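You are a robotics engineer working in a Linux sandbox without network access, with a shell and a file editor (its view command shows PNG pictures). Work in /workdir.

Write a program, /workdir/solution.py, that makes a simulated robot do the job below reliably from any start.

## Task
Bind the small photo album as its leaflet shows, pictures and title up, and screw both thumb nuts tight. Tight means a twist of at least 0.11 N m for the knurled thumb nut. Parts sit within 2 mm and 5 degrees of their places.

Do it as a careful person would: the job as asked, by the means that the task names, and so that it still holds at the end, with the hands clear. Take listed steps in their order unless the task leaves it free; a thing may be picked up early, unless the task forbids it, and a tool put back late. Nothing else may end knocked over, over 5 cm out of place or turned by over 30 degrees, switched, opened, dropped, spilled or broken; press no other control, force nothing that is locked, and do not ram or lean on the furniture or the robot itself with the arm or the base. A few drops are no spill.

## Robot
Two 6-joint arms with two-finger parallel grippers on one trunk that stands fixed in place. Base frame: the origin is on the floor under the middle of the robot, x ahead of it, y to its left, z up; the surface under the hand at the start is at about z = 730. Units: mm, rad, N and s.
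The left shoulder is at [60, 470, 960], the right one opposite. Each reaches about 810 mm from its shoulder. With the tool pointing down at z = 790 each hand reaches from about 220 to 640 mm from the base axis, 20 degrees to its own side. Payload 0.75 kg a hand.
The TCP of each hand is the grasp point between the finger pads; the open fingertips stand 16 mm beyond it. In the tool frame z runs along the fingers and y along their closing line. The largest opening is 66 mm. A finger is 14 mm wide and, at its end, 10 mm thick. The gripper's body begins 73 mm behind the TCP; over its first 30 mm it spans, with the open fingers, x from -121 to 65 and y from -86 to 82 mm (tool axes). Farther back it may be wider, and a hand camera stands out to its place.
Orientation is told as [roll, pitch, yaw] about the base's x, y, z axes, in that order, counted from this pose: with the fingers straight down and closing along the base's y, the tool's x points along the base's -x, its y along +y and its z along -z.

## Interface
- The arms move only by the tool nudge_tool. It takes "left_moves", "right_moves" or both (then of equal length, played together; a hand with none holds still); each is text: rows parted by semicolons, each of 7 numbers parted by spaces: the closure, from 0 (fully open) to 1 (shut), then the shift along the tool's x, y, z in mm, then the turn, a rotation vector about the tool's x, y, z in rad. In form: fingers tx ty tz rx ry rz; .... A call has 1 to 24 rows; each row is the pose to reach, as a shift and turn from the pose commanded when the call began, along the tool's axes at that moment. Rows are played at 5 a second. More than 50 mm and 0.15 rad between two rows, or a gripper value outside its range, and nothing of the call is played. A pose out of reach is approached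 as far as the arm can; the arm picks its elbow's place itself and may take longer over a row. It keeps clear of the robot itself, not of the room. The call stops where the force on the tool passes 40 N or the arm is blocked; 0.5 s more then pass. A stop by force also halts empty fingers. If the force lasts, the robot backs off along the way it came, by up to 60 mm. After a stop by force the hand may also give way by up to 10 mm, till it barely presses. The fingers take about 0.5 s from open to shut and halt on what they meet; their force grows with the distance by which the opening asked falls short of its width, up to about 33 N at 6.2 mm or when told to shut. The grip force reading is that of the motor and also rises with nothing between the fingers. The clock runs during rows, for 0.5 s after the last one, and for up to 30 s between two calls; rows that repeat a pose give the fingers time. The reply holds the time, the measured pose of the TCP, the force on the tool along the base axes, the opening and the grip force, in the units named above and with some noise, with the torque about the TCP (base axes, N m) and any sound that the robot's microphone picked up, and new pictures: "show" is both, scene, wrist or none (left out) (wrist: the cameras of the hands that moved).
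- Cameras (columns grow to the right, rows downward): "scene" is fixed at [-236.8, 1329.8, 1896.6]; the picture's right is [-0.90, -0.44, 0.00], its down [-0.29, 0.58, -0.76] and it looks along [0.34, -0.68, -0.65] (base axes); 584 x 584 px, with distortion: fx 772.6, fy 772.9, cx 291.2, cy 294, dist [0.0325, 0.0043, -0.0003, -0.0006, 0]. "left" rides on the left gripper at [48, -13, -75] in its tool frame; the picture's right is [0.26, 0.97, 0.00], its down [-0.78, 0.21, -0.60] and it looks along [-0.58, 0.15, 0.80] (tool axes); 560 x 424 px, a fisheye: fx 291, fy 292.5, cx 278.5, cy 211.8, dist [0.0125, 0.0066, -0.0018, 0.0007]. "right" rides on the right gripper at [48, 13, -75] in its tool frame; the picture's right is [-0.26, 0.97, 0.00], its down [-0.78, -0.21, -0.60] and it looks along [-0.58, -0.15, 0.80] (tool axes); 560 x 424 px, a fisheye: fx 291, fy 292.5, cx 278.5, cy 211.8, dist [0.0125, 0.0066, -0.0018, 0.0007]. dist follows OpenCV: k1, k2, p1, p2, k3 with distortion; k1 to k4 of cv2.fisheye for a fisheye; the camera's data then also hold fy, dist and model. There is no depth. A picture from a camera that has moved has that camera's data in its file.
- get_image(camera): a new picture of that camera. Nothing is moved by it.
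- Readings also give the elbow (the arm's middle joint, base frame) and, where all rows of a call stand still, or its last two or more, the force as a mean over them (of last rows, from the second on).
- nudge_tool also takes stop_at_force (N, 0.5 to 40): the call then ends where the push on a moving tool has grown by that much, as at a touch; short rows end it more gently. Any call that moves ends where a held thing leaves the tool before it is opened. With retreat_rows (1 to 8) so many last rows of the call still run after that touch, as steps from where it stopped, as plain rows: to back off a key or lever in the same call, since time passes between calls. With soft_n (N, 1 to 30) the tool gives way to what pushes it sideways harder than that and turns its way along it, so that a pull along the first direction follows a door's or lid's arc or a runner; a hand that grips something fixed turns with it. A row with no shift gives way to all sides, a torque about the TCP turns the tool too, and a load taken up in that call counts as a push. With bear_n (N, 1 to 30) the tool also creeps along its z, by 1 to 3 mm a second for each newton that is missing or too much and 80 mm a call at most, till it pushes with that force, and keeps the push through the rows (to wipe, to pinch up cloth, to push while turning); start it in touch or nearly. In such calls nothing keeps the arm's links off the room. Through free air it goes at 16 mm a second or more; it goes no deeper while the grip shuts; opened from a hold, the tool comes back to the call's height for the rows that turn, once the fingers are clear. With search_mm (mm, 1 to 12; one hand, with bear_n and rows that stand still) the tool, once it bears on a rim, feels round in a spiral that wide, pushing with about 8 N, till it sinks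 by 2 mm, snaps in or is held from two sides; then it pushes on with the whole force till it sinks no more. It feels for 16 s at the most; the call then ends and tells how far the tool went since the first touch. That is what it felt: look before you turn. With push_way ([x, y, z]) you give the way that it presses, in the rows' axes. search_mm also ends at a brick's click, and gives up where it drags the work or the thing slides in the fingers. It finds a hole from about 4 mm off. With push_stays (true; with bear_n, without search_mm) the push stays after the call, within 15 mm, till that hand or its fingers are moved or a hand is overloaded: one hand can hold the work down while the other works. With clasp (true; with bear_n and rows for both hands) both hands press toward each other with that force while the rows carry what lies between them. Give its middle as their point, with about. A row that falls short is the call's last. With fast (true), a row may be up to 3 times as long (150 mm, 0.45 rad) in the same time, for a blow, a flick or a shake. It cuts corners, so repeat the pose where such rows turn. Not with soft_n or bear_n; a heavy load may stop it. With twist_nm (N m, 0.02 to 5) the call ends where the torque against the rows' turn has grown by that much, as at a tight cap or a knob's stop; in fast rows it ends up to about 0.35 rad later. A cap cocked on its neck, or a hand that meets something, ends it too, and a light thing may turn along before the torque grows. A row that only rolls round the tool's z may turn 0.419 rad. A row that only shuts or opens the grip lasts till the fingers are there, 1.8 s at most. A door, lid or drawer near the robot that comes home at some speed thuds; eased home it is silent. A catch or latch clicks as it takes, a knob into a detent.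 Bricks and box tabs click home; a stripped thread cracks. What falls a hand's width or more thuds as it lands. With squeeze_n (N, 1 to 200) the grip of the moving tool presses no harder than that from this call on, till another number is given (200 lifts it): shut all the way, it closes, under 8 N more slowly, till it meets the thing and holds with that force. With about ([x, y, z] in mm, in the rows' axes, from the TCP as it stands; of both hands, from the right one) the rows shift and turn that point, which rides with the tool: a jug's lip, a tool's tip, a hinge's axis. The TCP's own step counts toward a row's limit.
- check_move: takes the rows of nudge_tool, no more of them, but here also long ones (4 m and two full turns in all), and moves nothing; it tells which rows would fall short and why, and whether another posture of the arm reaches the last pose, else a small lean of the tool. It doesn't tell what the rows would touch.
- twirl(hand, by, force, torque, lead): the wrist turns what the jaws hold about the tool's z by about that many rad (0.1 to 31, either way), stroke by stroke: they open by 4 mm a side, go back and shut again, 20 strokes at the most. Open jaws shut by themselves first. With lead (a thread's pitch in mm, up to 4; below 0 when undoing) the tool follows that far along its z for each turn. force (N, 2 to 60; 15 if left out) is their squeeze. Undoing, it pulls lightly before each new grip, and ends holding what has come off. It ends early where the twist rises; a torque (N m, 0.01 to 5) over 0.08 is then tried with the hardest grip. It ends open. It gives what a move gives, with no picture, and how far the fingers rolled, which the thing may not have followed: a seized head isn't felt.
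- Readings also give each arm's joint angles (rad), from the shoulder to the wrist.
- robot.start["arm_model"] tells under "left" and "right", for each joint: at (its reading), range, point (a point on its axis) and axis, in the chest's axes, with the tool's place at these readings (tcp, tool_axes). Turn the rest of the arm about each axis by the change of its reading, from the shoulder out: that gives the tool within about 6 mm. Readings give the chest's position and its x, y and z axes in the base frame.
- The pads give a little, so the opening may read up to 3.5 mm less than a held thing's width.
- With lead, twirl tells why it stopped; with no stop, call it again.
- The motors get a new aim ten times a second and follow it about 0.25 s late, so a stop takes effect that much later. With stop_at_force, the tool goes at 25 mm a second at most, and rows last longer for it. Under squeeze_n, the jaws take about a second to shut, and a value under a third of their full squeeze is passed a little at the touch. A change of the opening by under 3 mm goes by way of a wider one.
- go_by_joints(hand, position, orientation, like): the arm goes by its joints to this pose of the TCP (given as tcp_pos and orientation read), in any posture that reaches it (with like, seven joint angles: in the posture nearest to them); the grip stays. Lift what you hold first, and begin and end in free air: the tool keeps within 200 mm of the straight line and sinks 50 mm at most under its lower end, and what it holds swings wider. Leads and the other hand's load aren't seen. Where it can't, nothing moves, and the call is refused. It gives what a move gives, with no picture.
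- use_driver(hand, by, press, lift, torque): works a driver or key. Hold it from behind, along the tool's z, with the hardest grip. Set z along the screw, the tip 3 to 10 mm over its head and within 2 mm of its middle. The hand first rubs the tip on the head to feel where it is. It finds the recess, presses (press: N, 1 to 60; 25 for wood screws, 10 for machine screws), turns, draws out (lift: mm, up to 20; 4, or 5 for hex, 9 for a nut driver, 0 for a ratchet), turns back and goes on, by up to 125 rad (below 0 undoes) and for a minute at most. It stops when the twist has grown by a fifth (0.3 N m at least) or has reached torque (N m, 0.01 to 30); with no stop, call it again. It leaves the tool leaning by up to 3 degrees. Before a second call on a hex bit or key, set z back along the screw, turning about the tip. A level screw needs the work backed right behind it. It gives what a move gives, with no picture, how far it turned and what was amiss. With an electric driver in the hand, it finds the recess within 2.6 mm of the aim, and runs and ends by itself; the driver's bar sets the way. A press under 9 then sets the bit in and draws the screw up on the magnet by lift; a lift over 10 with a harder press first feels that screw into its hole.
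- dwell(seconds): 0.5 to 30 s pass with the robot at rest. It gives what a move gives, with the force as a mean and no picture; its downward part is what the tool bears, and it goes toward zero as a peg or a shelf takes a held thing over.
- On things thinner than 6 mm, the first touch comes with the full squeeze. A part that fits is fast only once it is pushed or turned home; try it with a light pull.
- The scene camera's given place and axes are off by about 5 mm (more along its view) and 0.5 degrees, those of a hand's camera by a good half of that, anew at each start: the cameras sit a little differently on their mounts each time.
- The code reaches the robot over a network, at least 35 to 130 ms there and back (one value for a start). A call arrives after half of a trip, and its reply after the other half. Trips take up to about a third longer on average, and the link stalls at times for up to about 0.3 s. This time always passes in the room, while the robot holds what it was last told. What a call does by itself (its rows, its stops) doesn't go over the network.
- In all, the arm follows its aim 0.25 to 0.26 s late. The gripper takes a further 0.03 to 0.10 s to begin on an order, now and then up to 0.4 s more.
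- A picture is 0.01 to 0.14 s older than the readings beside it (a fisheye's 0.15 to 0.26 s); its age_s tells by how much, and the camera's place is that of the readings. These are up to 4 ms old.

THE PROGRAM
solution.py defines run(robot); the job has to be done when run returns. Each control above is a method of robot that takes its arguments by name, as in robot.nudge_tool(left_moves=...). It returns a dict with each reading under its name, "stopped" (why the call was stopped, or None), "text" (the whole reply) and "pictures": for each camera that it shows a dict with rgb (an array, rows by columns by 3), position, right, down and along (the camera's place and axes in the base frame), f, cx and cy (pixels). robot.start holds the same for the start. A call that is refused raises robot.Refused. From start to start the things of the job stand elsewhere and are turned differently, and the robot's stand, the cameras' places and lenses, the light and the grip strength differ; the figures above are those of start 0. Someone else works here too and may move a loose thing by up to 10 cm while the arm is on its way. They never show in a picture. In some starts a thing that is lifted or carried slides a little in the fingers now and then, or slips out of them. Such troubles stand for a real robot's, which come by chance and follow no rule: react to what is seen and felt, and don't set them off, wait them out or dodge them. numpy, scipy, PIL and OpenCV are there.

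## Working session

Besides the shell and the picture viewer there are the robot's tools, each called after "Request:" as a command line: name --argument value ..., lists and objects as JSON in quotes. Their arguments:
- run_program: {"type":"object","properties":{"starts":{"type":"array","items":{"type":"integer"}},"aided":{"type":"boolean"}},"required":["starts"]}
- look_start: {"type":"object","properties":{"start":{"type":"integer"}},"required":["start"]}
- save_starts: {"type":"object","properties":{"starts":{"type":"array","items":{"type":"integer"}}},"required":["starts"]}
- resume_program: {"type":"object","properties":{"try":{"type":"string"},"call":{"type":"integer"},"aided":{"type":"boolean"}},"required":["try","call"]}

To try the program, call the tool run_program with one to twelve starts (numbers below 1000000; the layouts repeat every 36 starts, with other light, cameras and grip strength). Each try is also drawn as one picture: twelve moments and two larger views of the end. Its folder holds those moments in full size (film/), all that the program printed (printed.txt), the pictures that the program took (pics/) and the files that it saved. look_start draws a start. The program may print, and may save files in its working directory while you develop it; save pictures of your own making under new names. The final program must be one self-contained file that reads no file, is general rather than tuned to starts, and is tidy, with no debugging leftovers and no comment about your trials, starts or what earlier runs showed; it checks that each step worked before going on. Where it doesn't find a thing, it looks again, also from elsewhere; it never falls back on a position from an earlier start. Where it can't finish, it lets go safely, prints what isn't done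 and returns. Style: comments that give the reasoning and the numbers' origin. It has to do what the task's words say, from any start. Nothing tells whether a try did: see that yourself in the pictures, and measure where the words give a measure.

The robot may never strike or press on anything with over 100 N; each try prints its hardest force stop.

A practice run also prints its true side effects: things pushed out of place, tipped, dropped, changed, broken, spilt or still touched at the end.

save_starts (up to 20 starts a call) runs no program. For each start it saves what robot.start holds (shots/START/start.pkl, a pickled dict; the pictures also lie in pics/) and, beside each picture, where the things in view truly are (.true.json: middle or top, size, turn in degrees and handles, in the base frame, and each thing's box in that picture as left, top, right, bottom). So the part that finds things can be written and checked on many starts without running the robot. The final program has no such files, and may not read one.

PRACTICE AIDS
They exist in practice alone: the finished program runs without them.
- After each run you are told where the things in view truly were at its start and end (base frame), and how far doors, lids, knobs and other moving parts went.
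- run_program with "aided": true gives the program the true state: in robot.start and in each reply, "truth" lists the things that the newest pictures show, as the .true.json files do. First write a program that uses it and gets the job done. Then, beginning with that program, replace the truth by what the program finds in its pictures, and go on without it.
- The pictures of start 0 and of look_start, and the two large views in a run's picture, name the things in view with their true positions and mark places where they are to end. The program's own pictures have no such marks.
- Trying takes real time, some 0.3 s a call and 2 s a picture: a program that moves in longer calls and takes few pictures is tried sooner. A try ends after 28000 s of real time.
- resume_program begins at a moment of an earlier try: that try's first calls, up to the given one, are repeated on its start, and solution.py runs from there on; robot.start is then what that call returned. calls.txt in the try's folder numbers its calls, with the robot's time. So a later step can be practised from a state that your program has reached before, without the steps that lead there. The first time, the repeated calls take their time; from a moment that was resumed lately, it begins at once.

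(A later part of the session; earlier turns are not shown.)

```bash
cd /workdir && cat src/g_arm.py src/j_survey.py
```

```text
# ------------------------------------------------------------------------------------ the arms

TRAVEL_HEIGHT = 875.0       # of the TCP: what it holds clears the robot's stand and the posts
# While a joint turns backward or forward, its aim leads it by about this much (rad), against its
# friction and the arm's weight; the shoulder's lead also grows with its load. These are first
# values, and each arm learns its own as it moves.
LEADS = np.array([[-2.5, -16, -12.5, -2, -3, -2], [2.5, 4, 2, 2, 3, 3]]) / 1000
LEADS_PER_LOAD = np.array([[0, -12, 0, 0, 0, 0], [0, -3, 0, 0, 0, 0]]) / 1000
LEAST_STEPS = np.array([1, 2, 3, 1, 1, 1]) / 1000       # a joint sticks or overshoots below these


class Setback(Exception):
    """A step didn't work out as planned; the job looks afresh and tries again."""


class Stopped(Setback):
    """The robot ended a move by itself; where it then aims is no longer known."""


def tool_pose(x, y, z, yaw, tilt=0.0):
    """Fingers down, the camera toward the yaw; a tilt lowers the camera's side."""
    return flat_pose(x, y, z, yaw + np.pi) @ pose(rotation=FINGERS_DOWN @ turn((0, -tilt, 0)))


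def backed(tool, distance):
    """The tool drawn back upward, but in the plane between its fingers if it leans sideways."""
    return pose(unit((0, 0, 1) - tool[2, 1] * tool[:3, 1]) * distance) @ tool


class Arm:
    """Moves one hand to true poses, allowing for the arm's errors, its sag and its friction."""

    def __init__(self, robot, side):
        self.robot, self.side = robot, side
        self.kinematics = Kinematics(robot.start, side)
        self.read(robot.start)
        self.aim, self.learnt, self.lessons = self.joints, LEADS.copy(), np.zeros((2, 6))
        self.closure, self.cast = 0.0, None

    def read(self, reply):
        # The tool's pose is read more finely than the joints are, so they are taken from it.
        rotation = Rotation.from_euler("xyz", reply[self.side + "_orientation"]).as_matrix()
        reading = pose(reply[self.side + "_tcp_pos"], rotation @ FINGERS_DOWN)
        joints = np.array(reply[self.side + "_joint angles"])[JOINTS]
        finer = self.kinematics.joints_for_reading(reading, joints)
        self.joints = joints if finer is None else finer
        self.opening = reply[self.side + "_gripper_width"]

    @property
    def tool(self):
        return self.kinematics.true_pose(self.joints)

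    def leads(self, joints):
        return self.learnt + LEADS_PER_LOAD * self.kinematics.loads(joints)[0]

    @property
    def neutral(self):
        """The aims at which the joints press on nothing and their friction alone holds them."""
        return self.joints + self.leads(self.joints).mean(0)

    def reaches(self, *places):
        return all(self.kinematics.joints_for(place) is not None for place in places)

    def joints_for(self, place):
        joints = self.kinematics.joints_for(place)
        if joints is None:
            raise Setback(f"the {self.side} hand can't reach {place[:3, 3].round()}")
        return joints

    def play(self, aims, **options):
        """Commands one row for each of the joints' aims. Rows count from the last command."""
        while len(aims):
            start = self.kinematics.read_pose(self.aim)
            steps = (step_between(start, self.kinematics.read_pose(aim)) for aim in aims[:24])
            steps = list(itertools.takewhile(lambda step: np.linalg.norm(step[3:]) < 3, steps))
            rows = ";".join(" ".join(f"{number:.5f}" for number in (self.closure, *step))
                            for step in steps)
            reply = self.robot.nudge_tool(**{self.side + "_moves": rows}, **options)
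            self.aim, aims = aims[len(steps) - 1], aims[len(steps):]
            self.read(reply)
            record(self, 'play', reply)  # dbg
            if reply["stopped"]:
                self.aim = self.neutral
                raise Stopped(f"the {self.side} hand was {reply['stopped']}")
        return reply

    def take_aim(self):
        """Commands the arm to stay where it stands, so that its last command is known again."""
        self.aim = self.neutral
        reading = self.kinematics.read_pose(self.aim)
        orientation = Rotation.from_matrix(reading[:3, :3] @ FINGERS_DOWN).as_euler("xyz")
        self.read(self.robot.go_by_joints(
            hand=self.side, position=reading[:3, 3].tolist(), orientation=orientation.tolist(),
            like=np.insert(self.joints, 2, 0).tolist()))

    def follow(self, path, free=True):
        """Takes the joints along a path. Their aims first take up the friction, then lead them.

        `free` tells that the hand will touch nothing, so that the move shows the leads.
        """
        before, wanted = self.joints, path[-1] - self.joints
        way, lead = ((wanted > 0).astype(int), range(6)), self.aim - before
        usual = self.leads(path[-1])[way]
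        # A joint that is still stuck under the usual lead needs more for a small step.
        stuck = free & ((lead - usual) * wanted > 0) & (abs(wanted) < 0.008)
        needed = np.where(abs(wanted) < LEAST_STEPS, self.aim - path[-1],
                          np.where(stuck, lead, usual))
        self.play([joints + lead + (needed - lead) * min(1.0, (row + 1) / 2)
                   for row, joints in enumerate([before, *path])])
        # Joints stick and slip, so one move tells little: the leads are a running mean.
        moved = free & ((self.joints - before) * np.sign(wanted) > 0.008)
        self.lessons[way] += moved
        self.learnt[way] += (moved * np.clip(self.aim - self.joints - usual, -0.008, 0.008)
                             / np.minimum(self.lessons[way] + 2, 12))

    def relax(self):
        self.play([self.neutral] * 2)

    def trim(self, place, points, tolerance):
        """Brings points that ride with the tool over the spots where a pose would put them.

        The big joints stick and slip by more than a millimetre, so the wrist alone takes out a
        small miss. Returns how far the worst point still is off.
        """
        for left in range(6, -1, -1):
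            tool, jacobian = self.kinematics.jacobian(self.joints)
            misses = (carry(place, points) - carry(self.tool, points))[:, :2]
            worst = np.linalg.norm(misses, axis=1).max()
            if worst < tolerance or not left:
                say('      trim', 6 - left, 'worst %.2f' % worst)  # dbg
                return worst
            if worst > 4:
                self.glide(place, 3)
                continue
            slopes = np.vstack([(jacobian[:3, 3:].T + np.cross(jacobian[3:, 3:].T, lever)).T[:2]
                                for lever in np.asarray(points) @ tool[:3, :3].T])
            step = np.linalg.solve(slopes.T @ slopes + 400 * np.eye(3), slopes.T @ misses.ravel())
            self.follow([self.joints + np.r_[0, 0, 0, step] * share for share in self.eased(3)])

    @staticmethod
    def eased(rows):
        """Shares of a way that set off and arrive gently, at most 1.6 / rows apart."""
        rows = max(3, int(np.ceil(rows)))
        return (1 - np.cos(np.arange(1, rows + 1) * np.pi / rows)) / 2

    def glide(self, place, pace=20.0, free=True):
        """Goes straight to a pose nearby, at about `pace` mm a row.

        It goes slower where the joints turn by over 4 mrad a millimetre, or the arm would swing.
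        """
        start = self.tool
        step = step_between(start, place)

        def path(shares):
            last = self.joints
            for share in shares:
                last = self.kinematics.joints_for_reading(stepped(start, step * share), last)
                if last is None:
                    raise Setback(f"the {self.side} hand can't reach {place[:3, 3].round()}")
                yield last - self.kinematics.slack(last, self.kinematics.errors)

        turns = abs(list(path((0.5, 1)))[1] - self.joints)
        length = max(np.linalg.norm(step[:3]), turns[:3].max() / 0.004)
        rows = max(length / pace, np.linalg.norm(step[3:]) / 0.07)
        self.follow(list(path(self.eased(rows))), free)

    def sink(self, depth, pace):
        """Goes down from where the hand stands, so that a trim is kept, until it may touch."""
        self.glide(backed(self.tool, -depth), pace, free=False)

    def press(self, depth):
        """Lowers the shoulder alone, which drags nothing sideways; returns how far the hand sank.

        A hand that is held up presses with about a newton for each millimetre that it is short.
        """
        height, lever = self.tool[2, 3], self.kinematics.jacobian(self.joints)[1][2, 1]
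        step = np.eye(6)[1] * -depth / lever
        self.follow([self.joints + step * share for share in self.eased(3)], free=False)
        return height - self.tool[2, 3]

    def roll(self, angle, pace=0.4, **options):
        """Turns the last joint alone, to an angle that counts anticlockwise from its middle."""
        goal = np.r_[self.aim[:5], angle * self.kinematics.unscrews]
        rows = int(abs(goal[5] - self.aim[5]) / pace) + 1
        return self.play([*np.linspace(self.aim, goal, rows + 1)[1:], goal], **options)

    def swing(self, goal):
        """Turns all joints evenly, which keeps a hand that points down at about its height."""
        way = [self.kinematics.read_pose(joints) for joints in np.linspace(self.joints, goal, 9)]
        steps = np.array([step_between(*pair) for pair in itertools.pairwise(way)])
        rows = 8 * np.linalg.norm(steps.reshape(-1, 2, 3) / [[27], [0.082]], axis=2).max()
        self.follow([self.joints + (goal - self.joints) * share for share in self.eased(rows)])

    def rise(self, height=TRAVEL_HEIGHT):
        missing = height - self.tool[2, 3]
        if missing > 10:
            self.glide(raised(self.tool, missing))

    def travel(self, place):
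        """Goes to a pose by way of the travelling height."""
        ways = [raised(place, max(0.0, TRAVEL_HEIGHT - less - place[2, 3])) for less in (0, 20, 40)]
        above = next((way for way in ways if self.reaches(way)), ways[0])
        goal = self.joints_for(above)
        self.rise()
        self.swing(goal)
        if above[2, 3] > place[2, 3]:
            self.glide(place)

    def park(self):
        """Draws the hand back to its own side, clear of the work and of the other arm."""
        side = np.sign(self.kinematics.shoulder[1])
        self.travel(tool_pose(330, side * 500, 980, np.pi))

    def grip(self, opening, **options):
        self.closure = np.clip(1 - opening / FULL_OPENING, 0, 1)
        self.play([self.aim] * 3, **options)

    def look(self):
        """A picture, taken after the arm has had time to come to rest."""
        picture = self.play([self.aim] * 2, show="wrist")["pictures"][self.side]
        view = View(self.kinematics, picture, self.joints, self.opening)
        if self.cast is not None:
            view.balance(self.cast)
        record(self, 'look', view)  # dbg
        return view
# ------------------------------------------------------------------------------ looking around

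# Stations of the tool as x and y from the jig, height, yaw and tilt; y and yaw are mirrored for
# the right arm. The camera looks back past the fingers, away from the side that its yaw tells.
OVERVIEW = [(-75, 330, 980, np.pi, -0.25), (65, 330, 980, np.pi, -0.2), (185, 300, 960, np.pi, 0),
            (65, 480, 980, np.pi / 2, -0.1), (65, 330, 980, np.pi / 2, 0),
            (65, 170, 960, np.pi / 2, 0)]
AT_THE_JIG = [(0, 20, 880, np.pi / 2, 0), (0, 40, 860, np.pi / 2, 0.3),
              (30, 10, 880, -np.pi / 2, -0.2), (50, 40, 900, np.pi, 0)]
AHEAD = np.array([335.0, 0.0])      # the middle of the space that both arms reach


class Hands:
    """Both arms. They take turns, because one that is close by bends the other's way."""

    def __init__(self, robot):
        self.arms = [Arm(robot, side) for side in ("left", "right")]
        self.arm, self.priors = self.arms[1], {}
        for arm in self.arms:
            arm.take_aim()

    def use(self, arm):
        if arm is not self.arm:
            self.arm.park()
            self.arm = arm

    def look_from(self, x, y, z, yaw, tilt):
        """A picture from this station or the nearest within reach, in a list; else none."""
        arm = self.arm
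        home = np.array([360, 0.6 * arm.kinematics.shoulder[1]])
        for share, swerve in itertools.product(np.arange(0, 0.9, 0.08), (0, 0.3, -0.3)):
            place = tool_pose(*((x, y) + share * (home - (x, y))), z, yaw + swerve, tilt)
            if arm.reaches(place):
                arm.travel(place)
                return [arm.look()]
        return []

    def tour(self, arm, stations, origin):
        """Pictures from some stations. The table ends sooner on the right than on the left."""
        self.use(arm)
        arm.grip(FULL_OPENING)
        side, scale = (1, 1.0) if arm.side == "left" else (-1, 0.55)
        return [view for x, y, z, yaw, tilt in stations for view in
                self.look_from(origin[0] + x, origin[1] + side * scale * y, z, side * yaw, tilt)]

    def gauge_camera(self, views):
        """Learns a camera's place on the tool and its colour cast from its first pictures."""
        arm = self.arm
        arm.kinematics.errors[10:], information = calibrate_mount(views)
        prior = np.diag(ERROR_SIGMA ** -2.0)
        prior[10:, 10:] = np.linalg.inv(np.linalg.inv(information)
                                        + spread(0.3, 0.3, 0.3, 0.001, 0.001, 0.001))
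        self.priors[arm.kinematics] = (arm.kinematics.errors.copy(), prior)
        for view in views:
            view.refresh()
        arm.cast = colour_cast(views)
        for view in views:
            view.balance(arm.cast)

    def survey(self):
        """Looks over the table with both hands, learns the arms' errors and finds the parts."""
        views, origin = [], AHEAD
        for arm in self.arms:
            own = self.tour(arm, OVERVIEW, origin)
            self.gauge_camera(own)
            views += own
            origin = self.find_jig(views, origin)[:2, 3]
            views += self.tour(arm, AT_THE_JIG, origin)
        scene = Scene(self.find_jig(views, origin))
        scene.update(views)
        return scene

    def find_jig(self, views, origin):
        """Calibrates the arms with these pictures, and with more if they don't show the jig."""
        for shift in ((0, -120), (60, 100), (-40, -200), None):
            sightings = landmarks(views)
            if sum(sighting.key is BACK_COVER for sighting in sightings) >= 2:
                places = calibrate(self.priors, sightings)
                say('calibrated', len(sightings), 'misfit', np.percentile([s.misfit for s in sightings], [50, 80, 95]), show(places[BACK_COVER]))  # dbg
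                for view in views:
                    view.refresh()
                return places[BACK_COVER]
            if shift:
                views += self.tour(self.arm, OVERVIEW[-2:] + AT_THE_JIG[-1:], origin + shift)
        raise Setback("the jig with the back cover isn't to be seen")

    def look_at(self, scene, spot):
        """Looks at a spot from three sides, with the arm that is nearer to it."""
        self.use(min(self.arms, key=lambda arm: np.linalg.norm(arm.kinematics.shoulder - spot)
                     - 60 * (arm is self.arm)))
        self.arm.grip(FULL_OPENING)
        toward = self.arm.kinematics.shoulder - spot
        yaws = np.arctan2(toward[1], toward[0]) + np.array([-0.9, 0, 0.9])
        scene.update([view for yaw in yaws for view in self.look_from(
            spot[0] + 60 * np.cos(yaw), spot[1] + 60 * np.sin(yaw), 910, yaw, 0)])

    def search(self, scene, attempt):
        """Looks over the whole table again, each time from other places and other sides."""
        shift = 45 * ring(5)[2 * attempt % 5, :2]
        stations = [(x, y, z - 40, yaw + 0.5 * (-1) ** attempt, tilt) for x, y, z, yaw, tilt in OVERVIEW]
        stations += [(0, 330, 920, 0, 0), (0, 130, 920, 0.3, 0), (170, 90, 920, 2.4, 0.2)]
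        for arm in sorted(self.arms, key=lambda arm: arm is not self.arm):
            scene.update(self.tour(arm, stations, scene.jig[:2, 3] + shift))
```

```bash
cd /workdir && cat src/h_scene.py src/d_shapes.py
```

```text
# ----------------------------------------------------------------------------------- the scene

PARTS_LEVEL = 747.0     # most parts lie on a rest, with their upper side at about this height
UNMOVED = spread(1.5, 1.5, 1, 0.02, 0.012, 0.015)       # how a part seems to move between postures


def shown(view, colour, points):
    """How likely each point is to show a material, and whether the picture holds it at all."""
    pixels = view.pixels(points).reshape(1, -1, 2)
    return sample(view.colour(colour), pixels)[0], sample(view.clear, pixels)[0] > 0


def share_shown(views, colour, points):
    likes, seen = np.hstack([shown(view, colour, points) for view in views])
    return (likes * seen).sum() / max(seen.sum(), len(points) / 5)


def plausible(fit):
    """Whether a part could rest there; the leaflet's drawings stand upright and higher."""
    lean = abs(fit.pose[2, 0]) if fit.shape is SPACER_STRIP else lean_of(fit.pose)
    return 715 < fit.pose[2, 3] < 800 and (fit.shape is NUT or lean < 0.7)


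def sightings_in(view, shapes):
    """What a picture shows of these kinds of parts. The finds stay with the picture."""
    unsought = [shape for shape in shapes if shape not in view.sightings]
    plan = Plan(view, PARTS_LEVEL) if unsought else None
    for shape in unsought:
        view.sightings[shape] = [Sighting(fit) for fit in find_in_view(shape, plan)
                                 if plausible(fit)]
    return [sighting for shape in shapes for sighting in view.sightings[shape]]


def jig_shown(view, place):
    """How clearly a picture shows pine around the back cover and posts on it, if it lies so."""
    rim = np.vstack([patch(190, 0, middle=(0, 42 * a)) for a in (-1, 1)])
    posts = [np.array([(x, HOLE_Y, z) for z in range(10, 33, 2)]) for x in (-HOLE_X, HOLE_X)]
    return (share_shown([view], "pine", carry(place, rim))
            * min(share_shown([view], "brass", carry(place, post)) for post in posts)) ** 2


def landmarks(views):
    """Sightings of the covers and pages, for a calibration; as yet they may differ by 45 mm."""
    shapes, chosen = [BACK_COVER, FRONT_COVER, *PAGES], []
    finds = [(view, sighting) for view in views for sighting in sightings_in(view, shapes)]
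    for shape in shapes:
        own = sorted(((view, s, s.place()) for view, s in finds if s.key is shape),
                     key=lambda find: find[1].support)
        votes = np.array([jig_shown(view, place) if shape is BACK_COVER else sighting.support
                          for view, sighting, place in own])
        if len(own) and votes.max() > 0.05:
            agree = np.array([[np.linalg.norm((a - b)[:2, 3]) < 45 and a[:3, 0] @ b[:3, 0] > 0.9
                               for *_, a in own] for *_, b in own])
            best = itertools.compress(own, agree[np.argmax(agree @ votes)])
            chosen += {view: sighting for view, sighting, _ in best}.values()
    return chosen


class Ground:
    """Where the pictures have shown free table and pine wood; newer pictures outweigh older."""

    CELL = 3.0
    SPOTS = grid(np.arange(100, 790, CELL), np.arange(-520, 680, CELL))

    def __init__(self):
        self.free, self.pine, self.table = np.zeros((3, *self.SPOTS.shape[:2]), np.float32)

    def add(self, view):
        eye = view.pose[:3, 3] - (0, 0, TABLE)
        slant = np.linalg.norm(self.SPOTS[..., :2] - eye[:2], axis=2) / eye[2]
        trust = np.clip(1.4 - slant, 0, 0.7)        # none beyond 55 degrees off the plumb
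        for height in (TABLE + 15, TABLE + 1):      # a rest's top and foot
            pixels = view.pixels(self.SPOTS + (0, 0, height))
            weight = trust * sample(view.clear, pixels)
            pine, bare = (sample(view.colour(name), pixels) for name in ("pine", "bare"))
            self.pine += weight * bare * (pine - 2 * (bare - pine) - self.pine) / 2
        self.free += weight * (sample(view.colour("table"), pixels) - self.free)
        # The table is what lies between the larger patches of its wood.
        wood = cv2.findNonZero(np.uint8(cv2.blur(self.free, (9, 9)) > 0.6))
        if wood is not None:
            cv2.fillConvexPoly(self.table, cv2.convexHull(wood), 1)

    def cells(self, points):
        """The indices of the cells that hold these points."""
        index = np.int32((points[..., :2] - self.SPOTS[0, 0, :2]) / self.CELL + 0.5)
        return tuple(np.clip(index[..., 1 - k], 0, self.free.shape[k] - 1) for k in (0, 1))

    def rests(self, jig):
        """Pose and length of each rest: the rectangle that takes in most pine and least table."""
        pine, found = self.pine * self.table, []
        pine[self.cells(carry(jig, patch(260, 104, step=2)))] = -0.3
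        for length in REST_LENGTHS:
            size = (round(length / self.CELL) | 1, round(REST_WIDTH / self.CELL) | 1)
            best, place = 0.1 * size[0] * size[1], None
            for turned, place_of in turned_maps(pine, pine > 0.3, self.SPOTS, (self.CELL,) * 2,
                                                (40, 16), 1.5):
                _, score, _, cell = cv2.minMaxLoc(box_sum(turned, size))
                if score > best:
                    best, place = score, raised(place_of(*cell), TABLE)
            if place is not None:
                found.append((place, length))
                pine[self.cells(carry(place, patch(length + 12, REST_WIDTH + 12, step=2)))] = -0.3
        return found


def same_spot(shape, place, other):
    if shape is NUT:
        return np.linalg.norm((place - other)[:2] @ (0, 0, NUT_HEIGHT / 2, 1)) < 14
    return overlap(place, other, shape.width) > 0.45


class Part:
    """A loose part as it was last seen."""

    def __init__(self, shape, place):
        self.shape, self.support = shape, 0
        self.seen = False       # by the latest pictures
        self.laid = False       # where it lies, by the robot
        self.put_at(place)

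    def put_at(self, place):
        self.pose, self.covariance, self.views = place, spread(5, 5, 5, 0.1, 0.1, 0.1), []

    def take_over(self, fit):
        """Adopts a new fit, but keeps the pictures that showed the part better."""
        before = self.middle
        self.pose, self.covariance, self.seen = fit.pose, fit.covariance, True
        moved = np.linalg.norm(self.middle - before)
        if moved > 5 or fit.support > 0.4 * self.support:
            self.support, self.views = fit.support, fit.views
        self.laid = self.laid and moved < 20

    @property
    def middle(self):
        return carry(self.pose, (0, 0, self.shape.height / 2))

    @property
    def may_be_rolled(self):
        """Whether a spacer may lean sideways, which the pictures hardly show.

        Rolled by over 11 degrees, its diagonal, it turns on in the jaws and levers the posts over.
        Only one that rests on two different heights can lie so, unless it was laid there with care.
        """
        pitch, roll = abs(self.pose[2, :2])
        return self.shape is SPACER_STRIP and not self.laid and (pitch > 0.035 or roll > 0.26)

    def is_at(self, place):
        return same_spot(self.shape, place, self.pose)

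    def gap_over(self, points):
        """How far the part's underside is above each point; NaN where it isn't above or below."""
        up = self.pose[2, :3]
        own = carry(inverse(self.pose), points)
        gaps = -own[:, 2] / up[2]
        inside = (abs(own + gaps[:, None] * up)[:, :2] < (LENGTH / 2, self.shape.width / 2)).all(1)
        return np.where(inside, gaps, np.nan)

    def lies_on(self, other):
        """Whether this part is in the way of lifting another."""
        if other is self or other.shape is NUT and self.shape is NUT:
            return False
        if self.shape is NUT:
            return other.gap_over(self.middle[None])[0] < 0
        points = carry(other.pose, other.shape.top(3) * (1, 1, 0.5))
        gaps = self.gap_over(points) + self.shape.thickness / 2
        shared = np.isfinite(gaps)
        if shared.sum() < 3:
            return False
        evidence = np.clip(gaps[shared].mean() / 5, -1, 1)
        # Where a spacer meets a leaf, the colour tells better than the heights which is on top.
        for spacer, leaf, sign in ((self, other, 1), (other, self, -1)):
            if spacer.shape is SPACER_STRIP and leaf.shape not in (SPACER_STRIP, NUT):
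                for view in spacer.views:
                    grey, seen = shown(view, "grey", points[shared])
                    evidence += sign * ((2 * grey - 1) * seen).sum() / (len(grey) + 40)
        return evidence > 0


class Scene:
    """The jig, the rests and the parts that are not yet on the posts."""

    def __init__(self, jig):
        self.jig = flat_pose(*jig[:2, 3], JIG_TOP, yaw_of(jig))
        self.ground, self.rests, self.parts = Ground(), [], []
        self.stacked = []       # the leaves on the posts
        self.nutted = {}        # for each post that has a nut, by its x: whether that is tight

    @property
    def stack_height(self):
        """The height at which the next leaf will rest; a spacer is as thick as the photos."""
        return COVER + sum(shape.thickness for shape in self.stacked)

    @property
    def next_shape(self):
        return (LEAVES + [NUT])[len(self.stacked)]

    @property
    def free_post(self):
        return -HOLE_X if HOLE_X in self.nutted else HOLE_X

    def seats(self, shape):
        """The poses in which a part of this kind is in its place, if its turn were now."""
        if shape is NUT:
            return [self.post(self.free_post) @ flat_pose(0, 0, -NUT_SINKS, yaw)
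                    for yaw in np.arange(12) * np.pi / 6]
        seat = self.jig @ pose((0, HOLE_Y - shape.hole_y, self.stack_height))
        return [seat, seat @ HALF_TURN] if shape is SPACER_STRIP else [seat]

    def post(self, x):
        """The pose of a post's tip."""
        return self.jig @ pose((x, HOLE_Y, POST_TOP))

    def offsets(self, shape, place):
        """For each hole of a part at this pose: its distance from its post, and its height over
        the place where it belongs."""
        seat = min(self.seats(shape), key=lambda seat: -seat[:3, 0] @ place[:3, 0])
        misses = carry(place, shape.holes) - carry(seat, shape.holes)
        return np.linalg.norm(misses[:, :2], axis=1), misses[:, 2]

    def is_threaded(self, shape, place):
        """Whether the part whose turn it is has the posts through its holes, if it lies so."""
        aside, above = self.offsets(shape, place)
        if shape is NUT:    # one that stands beside the post is 8 mm from it at least
            return shape is self.next_shape and aside[0] < 6 and above[0] < NUT_SINKS + 2
        return (shape is self.next_shape and aside.max() < 3 and place[2, 2] > 0.95
                and -5 < above.min() and above.max() < POST_TOP - self.stack_height - 3)

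    def is_over_seat(self, part):
        """Whether a loose part reaches over the stack."""
        points = carry(inverse(self.jig), carry(part.pose, part.shape.top()))
        over = (abs(points[:, :2]) < (LENGTH / 2 + 2, LEAF_WIDTH / 2 + 2)).all(1)
        return (over & (points[:, 2] > self.stack_height + 1)).any()

    def surface(self, without):
        """Points, a millimetre apart, on the upper side of everything but one part."""
        fixtures = [(raised(self.jig, TABLE - JIG_TOP), JIG)]
        fixtures += [(place, rest_patches(length)) for place, length in self.rests]
        points = [carry(place, patch(length, width, height, 1, middle))
                  for place, patches in fixtures for length, width, height, middle in patches]
        # Beside a spacer the photos of the page below stand as high as the spacer will.
        top = self.stacked[-1] if self.stacked else BACK_COVER
        top = PAGES[0] if top.is_page else BACK_COVER
        things = [(top, raised(self.jig, self.stack_height - top.thickness))]
        things += [(NUT, self.post(x)) for x in self.nutted]
        things += [(part.shape, part.pose) for part in self.parts if part is not without]
        return np.vstack(points + [carry(place, shape.top(1)) for shape, place in things])

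    def of(self, shape):
        return [part for part in self.parts if part.shape is shape]

    def update(self, views):
        """Takes in new pictures, made with empty hands."""
        shapes, finds = dict.fromkeys(LEAVES[len(self.stacked):] + [NUT]), []
        for view in views:
            self.ground.add(view)
            finds += [(view, sighting) for sighting in sightings_in(view, shapes)]
        self.rests = self.ground.rests(self.jig)
        finds.sort(key=lambda find: -find[1].support)
        self.parts = [part for shape in shapes for part in self.revise(shape, finds, views)]
        self.parts = [part for part in self.parts if not self.is_mirage(part)]

    def revise(self, shape, finds, views):
        """The parts of one kind: those that the pictures confirm or at least don't rule out."""
        known, fits, found = self.of(shape), [], []
        for view, guess in [(view, s.place()) for view, s in finds if s.key is shape]:
            on_table = self.ground.table[self.ground.cells(guess[:3, 3])]
            if on_table and not any(same_spot(shape, guess, fit.pose) for _, fit in fits):
                fit = confirmed(shape, views, guess, first_doubt(view, guess), shape is NUT)
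                fits += [(fit.support, fit)] if fit else []
        # What is known of a part counts too, unless a fresh find explains the pictures better.
        for part in known:
            part.seen = False
            fit = confirmed(shape, views, part.pose, part.covariance + UNMOVED)
            fits += [(1.2 * fit.support, fit)] if fit else []
        for _, fit in sorted(fits, key=lambda entry: -entry[0]):
            if not any(part.is_at(fit.pose) for part in found):
                found.append(next((part for part in known
                                   if part.is_at(fit.pose) and part not in found),
                                  Part(shape, fit.pose)))
                found[-1].take_over(fit)
        unseen = [part for part in known if part not in found
                  and not any(other.is_at(part.pose) for other in found)
                  and share_shown(views, "bare", carry(part.pose, shape.core)) < 0.35 + 0.3 * (shape is NUT)]
        parts = sorted(found, key=lambda part: -part.support) + unseen
        return parts if shape in (SPACER_STRIP, NUT) else parts[:1]

    def is_mirage(self, part):
        """Whether a find is a part that is in its place already, or a spot in a photo."""
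        if part.shape is SPACER_STRIP and self.stacked:
            top = self.seats(SPACER_STRIP)[0]
            below = part.middle[2] < top[2, 3] - 1 or self.stacked[-1] is SPACER_STRIP
            return below and part.is_at(top) and np.linalg.norm(part.middle - top[:3, 3]) < 9
        if part.shape is NUT:
            on_post = any(part.is_at(self.post(x)) for x in self.nutted)
            around = part.middle + ring(6) * 6
            return on_post or any((leaf.gap_over(around) > -PAGE_PHOTOS).all()
                                  for leaf in self.parts if leaf.shape.is_page)
        return False


def confirmed(shape, views, guess, doubt, any_way_up=False):
    """A fit to the four pictures that show a spot best, if two of them bear it out."""
    def worth(view):
        seen = shown(view, "bare", carry(guess, shape.top(10)))[1].mean()
        return seen / np.linalg.norm(view.pose[:3, 3] - guess[:3, 3]) ** 2 if seen > 0.25 else 0

    views = sorted(filter(worth, views), key=worth)[-4:]
    if len(views) < 2:
        return None
    fit = Fit(shape, views, guess, doubt)
    if any_way_up and believable(fit):
        fit = fit_nut(views, fit.pose)
    least = (8, 0.5) if shape is NUT else (12, 0.25)
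    agreeing = sum(w.sum() > least[0] and w.mean() > least[1] for w in fit.weights if len(w))
    solid = share_shown(views, "bare", carry(fit.pose, shape.core)) < 0.2
    return fit if believable(fit) and plausible(fit) and agreeing >= 2 and solid else None
# ------------------------------------------------------------------------------ the parts' shapes

# A part's origin is the middle of its underside. For the leaves x runs along the length, and +y
# is the side of the holes. The sizes were measured on the parts.
TABLE, JIG_TOP = 730.0, 744.0
LENGTH, LEAF_WIDTH, SPACER_WIDTH = 170.0, 58.0, 15.0
HOLE_X, HOLE_Y, HOLE_RADIUS = 60.0, 21.5, 3.0
PAGE_BOARD, PAGE_PHOTOS, SPACER, COVER = 2.0, 5.0, 3.0, 4.0     # heights
POST_TOP = 36.0                                                 # over the back cover's underside
NUT_WIDTH, NUT_HEIGHT, NUT_HEAD = 17.0, 13.0, 8.5               # the head's middle is that high
NUT_RIMS = ((7.6, 13.0), (8.5, 12.1), (8.5, 4.5), (5.5, 0.0))   # radius and height
NUT_SINKS = 3.5                                                 # over a post's tip, to the thread

# What an edge looks like: a step where the part's colour ends, the start of a white border, a
# thin bright line, or the mere end of a colour.
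OUTLINE, WHITE, LINE, HUE = range(4)


def rectangle(x0, x1, y0, y1, z, look, wall=0.0, step=4.0, inward=False):
    """Edge points as rows of place (3), outward direction (2), look and the wall's height."""
    rows = []
    for start, end, outward in (((x0, y0), (x1, y0), (0, -1)), ((x0, y1), (x1, y1), (0, 1)),
                                ((x0, y0), (x0, y1), (-1, 0)), ((x1, y0), (x1, y1), (1, 0))):
        length = np.hypot(*np.subtract(end, start))
        count = max(5, int(length / step))
        for share in np.linspace(2.5 / length, 1 - 2.5 / length, count):
            spot = np.add(start, np.subtract(end, start) * share)
            rows.append([*spot, z, *np.multiply(outward, -1 if inward else 1), look, wall])
    return rows


def ring(count):
    """Level directions, evenly spaced."""
    angles = np.arange(count) * 2 * np.pi / count
    return np.column_stack([np.cos(angles), np.sin(angles), np.zeros(count)])


def holes(y, thickness):
    return [[x + HOLE_RADIUS * c, y + HOLE_RADIUS * s, thickness, -c, -s, OUTLINE, thickness]
            for x in (-HOLE_X, HOLE_X) for c, s, _ in ring(10)]


def patch(length, width, z=0.0, step=4.0, middle=(0, 0)):
    """Points that cover a level rectangle."""
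    spans = [at + np.linspace(-size / 2, size / 2, int(size / step) + 2)
             for at, size in zip(middle, (length, width))]
    return grid(*spans, z).reshape(-1, 3)


class Shape:
    """What is known of a kind of flat part: its size, its colour and the edges that show."""

    def __init__(self, name, colour, width, thickness, edges, hole_y=HOLE_Y, length=LENGTH):
        self.name, self.colour, self.hole_y = name, colour, hole_y
        self.length, self.width, self.thickness = length, width, thickness
        self.is_page = name.endswith("page")
        self.height = PAGE_PHOTOS if self.is_page else thickness
        edges = np.array(edges, float)
        self.points, self.looks, self.walls = edges[:, :3], edges[:, 5], edges[:, 6]
        self.outward = np.column_stack([edges[:, 3:5], np.zeros(len(edges))])
        self.holes = np.array([(x, hole_y, 0) for x in (-HOLE_X, HOLE_X)])
        # Points that are sure to show the part's own colour.
        self.core = patch(length - 10, 2, thickness, middle=(0, 0.9 * hole_y))

    def edges_from(self, eye):
        """The edge points for an eye, their outward and lengthwise directions, and which show."""
        points = self.points.copy()
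        sight = eye - points
        facing = (sight * self.outward).sum(1) / np.maximum(sight[:, 2], 1)
        # A wall that faces the camera ends at its foot. On a page it is much darker than the top,
        # which makes two close edges, and the raised photos hide the far edges beside them.
        points[:, 2] -= self.walls * ((facing > 0) == (sight[:, 2] > 0))
        usable = (sight[:, 2] > 10) | (self is SPACER_STRIP)    # a spacer's two sides are alike
        if self.is_page:
            hidden = (facing < -0.6) & (points[:, 1] < 10)
            usable &= (self.looks != OUTLINE) | ((facing < 0.15) & ~hidden)
        return points, self.outward, np.cross((0, 0, 1), self.outward), usable

    def top(self, step=4.0, margin=0.0):
        """Points that cover the part's upper side, or reach over it by a margin."""
        points = patch(self.length + 2 * margin, self.width + 2 * margin, self.thickness, step)
        points[(points[:, 1] < 8.5) & self.is_page, 2] = PAGE_PHOTOS
        return points


class Nut(Shape):
    """A thumb nut is round and may lie any way up, so its edges are those of its silhouette."""

    RIMS = np.vstack([ring(48) * radius + (0, 0, height) for radius, height in NUT_RIMS])

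    def __init__(self):
        super().__init__("thumb nut", "brass", NUT_WIDTH, NUT_HEIGHT,
                         [[0, 0, 0, 0, 0, HUE, 0]] * 32, 0.0, NUT_WIDTH)
        self.holes, self.core = np.zeros((1, 3)), ring(6) * 3 + (0, 0, NUT_HEAD)

    def edges_from(self, eye):
        sight = unit(np.array([0, 0, NUT_HEAD]) - eye)
        outward = ring(len(self.looks)) @ np.linalg.svd(sight[None])[2][::-1]
        rays = self.RIMS - eye
        points = self.RIMS[np.argmax(rays @ outward.T / (rays @ sight)[:, None], 0)]
        return points, outward, np.cross(sight, outward), np.ones(len(points), bool)

    def top(self, step=4.0, margin=0.0):
        layers = np.vstack([patch(*[NUT_WIDTH + 2 * margin] * 2, z, step)
                            for z in np.linspace(4, NUT_HEIGHT, int(9 / step) + 2)])
        return layers[np.hypot(*layers[:, :2].T) <= NUT_WIDTH / 2 + margin]


def board_outline(width, thickness):
    return rectangle(-LENGTH / 2, LENGTH / 2, -width / 2, width / 2, thickness, OUTLINE, thickness)


def page_shape(colour):
    photos = [row for x in (-54, 0, 54) for row in
              rectangle(x - 25.5, x + 25.5, -25.4, 7.6, PAGE_PHOTOS, WHITE, step=6, inward=True)]
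    return Shape(colour + " page", colour, LEAF_WIDTH, PAGE_BOARD,
                 board_outline(LEAF_WIDTH, PAGE_BOARD) + photos + holes(HOLE_Y, PAGE_BOARD))


PAGES = [page_shape(colour) for colour in ("blue", "orange", "yellow", "green")]
BACK_COVER = Shape("back cover", "brown", LEAF_WIDTH, COVER, board_outline(LEAF_WIDTH, COVER))
FRONT_COVER = Shape("front cover", "brown", LEAF_WIDTH, COVER,
                    board_outline(LEAF_WIDTH, COVER) + holes(HOLE_Y, COVER)
                    + rectangle(-54, 54, -20.7, 2.0, COVER, LINE))
SPACER_STRIP = Shape("spacer", "grey", SPACER_WIDTH, SPACER,
                     board_outline(SPACER_WIDTH, SPACER) + holes(0, SPACER), hole_y=0.0)
NUT = Nut()

# The leaflet's order, from the back cover up.
LEAVES = [shape for page in PAGES for shape in (page, SPACER_STRIP)] + [FRONT_COVER]

# The wooden fixtures, as level patches: length, width, height above the table and middle.
REST_WIDTH, REST_LENGTHS, REST_BOARD, RAIL_HEIGHT = 92.0, (430.0, 156.0), 6.0, 16.0
JIG = [(210, 92, 14, (0, 0))] + [piece for a in (-1, 1) for piece in (
    (35, 10, 19, (a * 62.5, 34.5)), (35, 10, 19, (a * 62.5, -34.5)),    # blocks beside the cover
    (10, 40, 19, (a * 90, 0)), (24, 26, 16, (a * 117, 0)),              # end block and bracket
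    (5, 5, JIG_TOP - TABLE + POST_TOP, (a * HOLE_X, HOLE_Y)))]


def rest_patches(length):
    """A rest is a board with a rail along each side."""
    rails = [(length, 12, RAIL_HEIGHT, (0, y)) for y in (-40, 40)]
    return [(length, REST_WIDTH, REST_BOARD, (0, 0))] + rails
```

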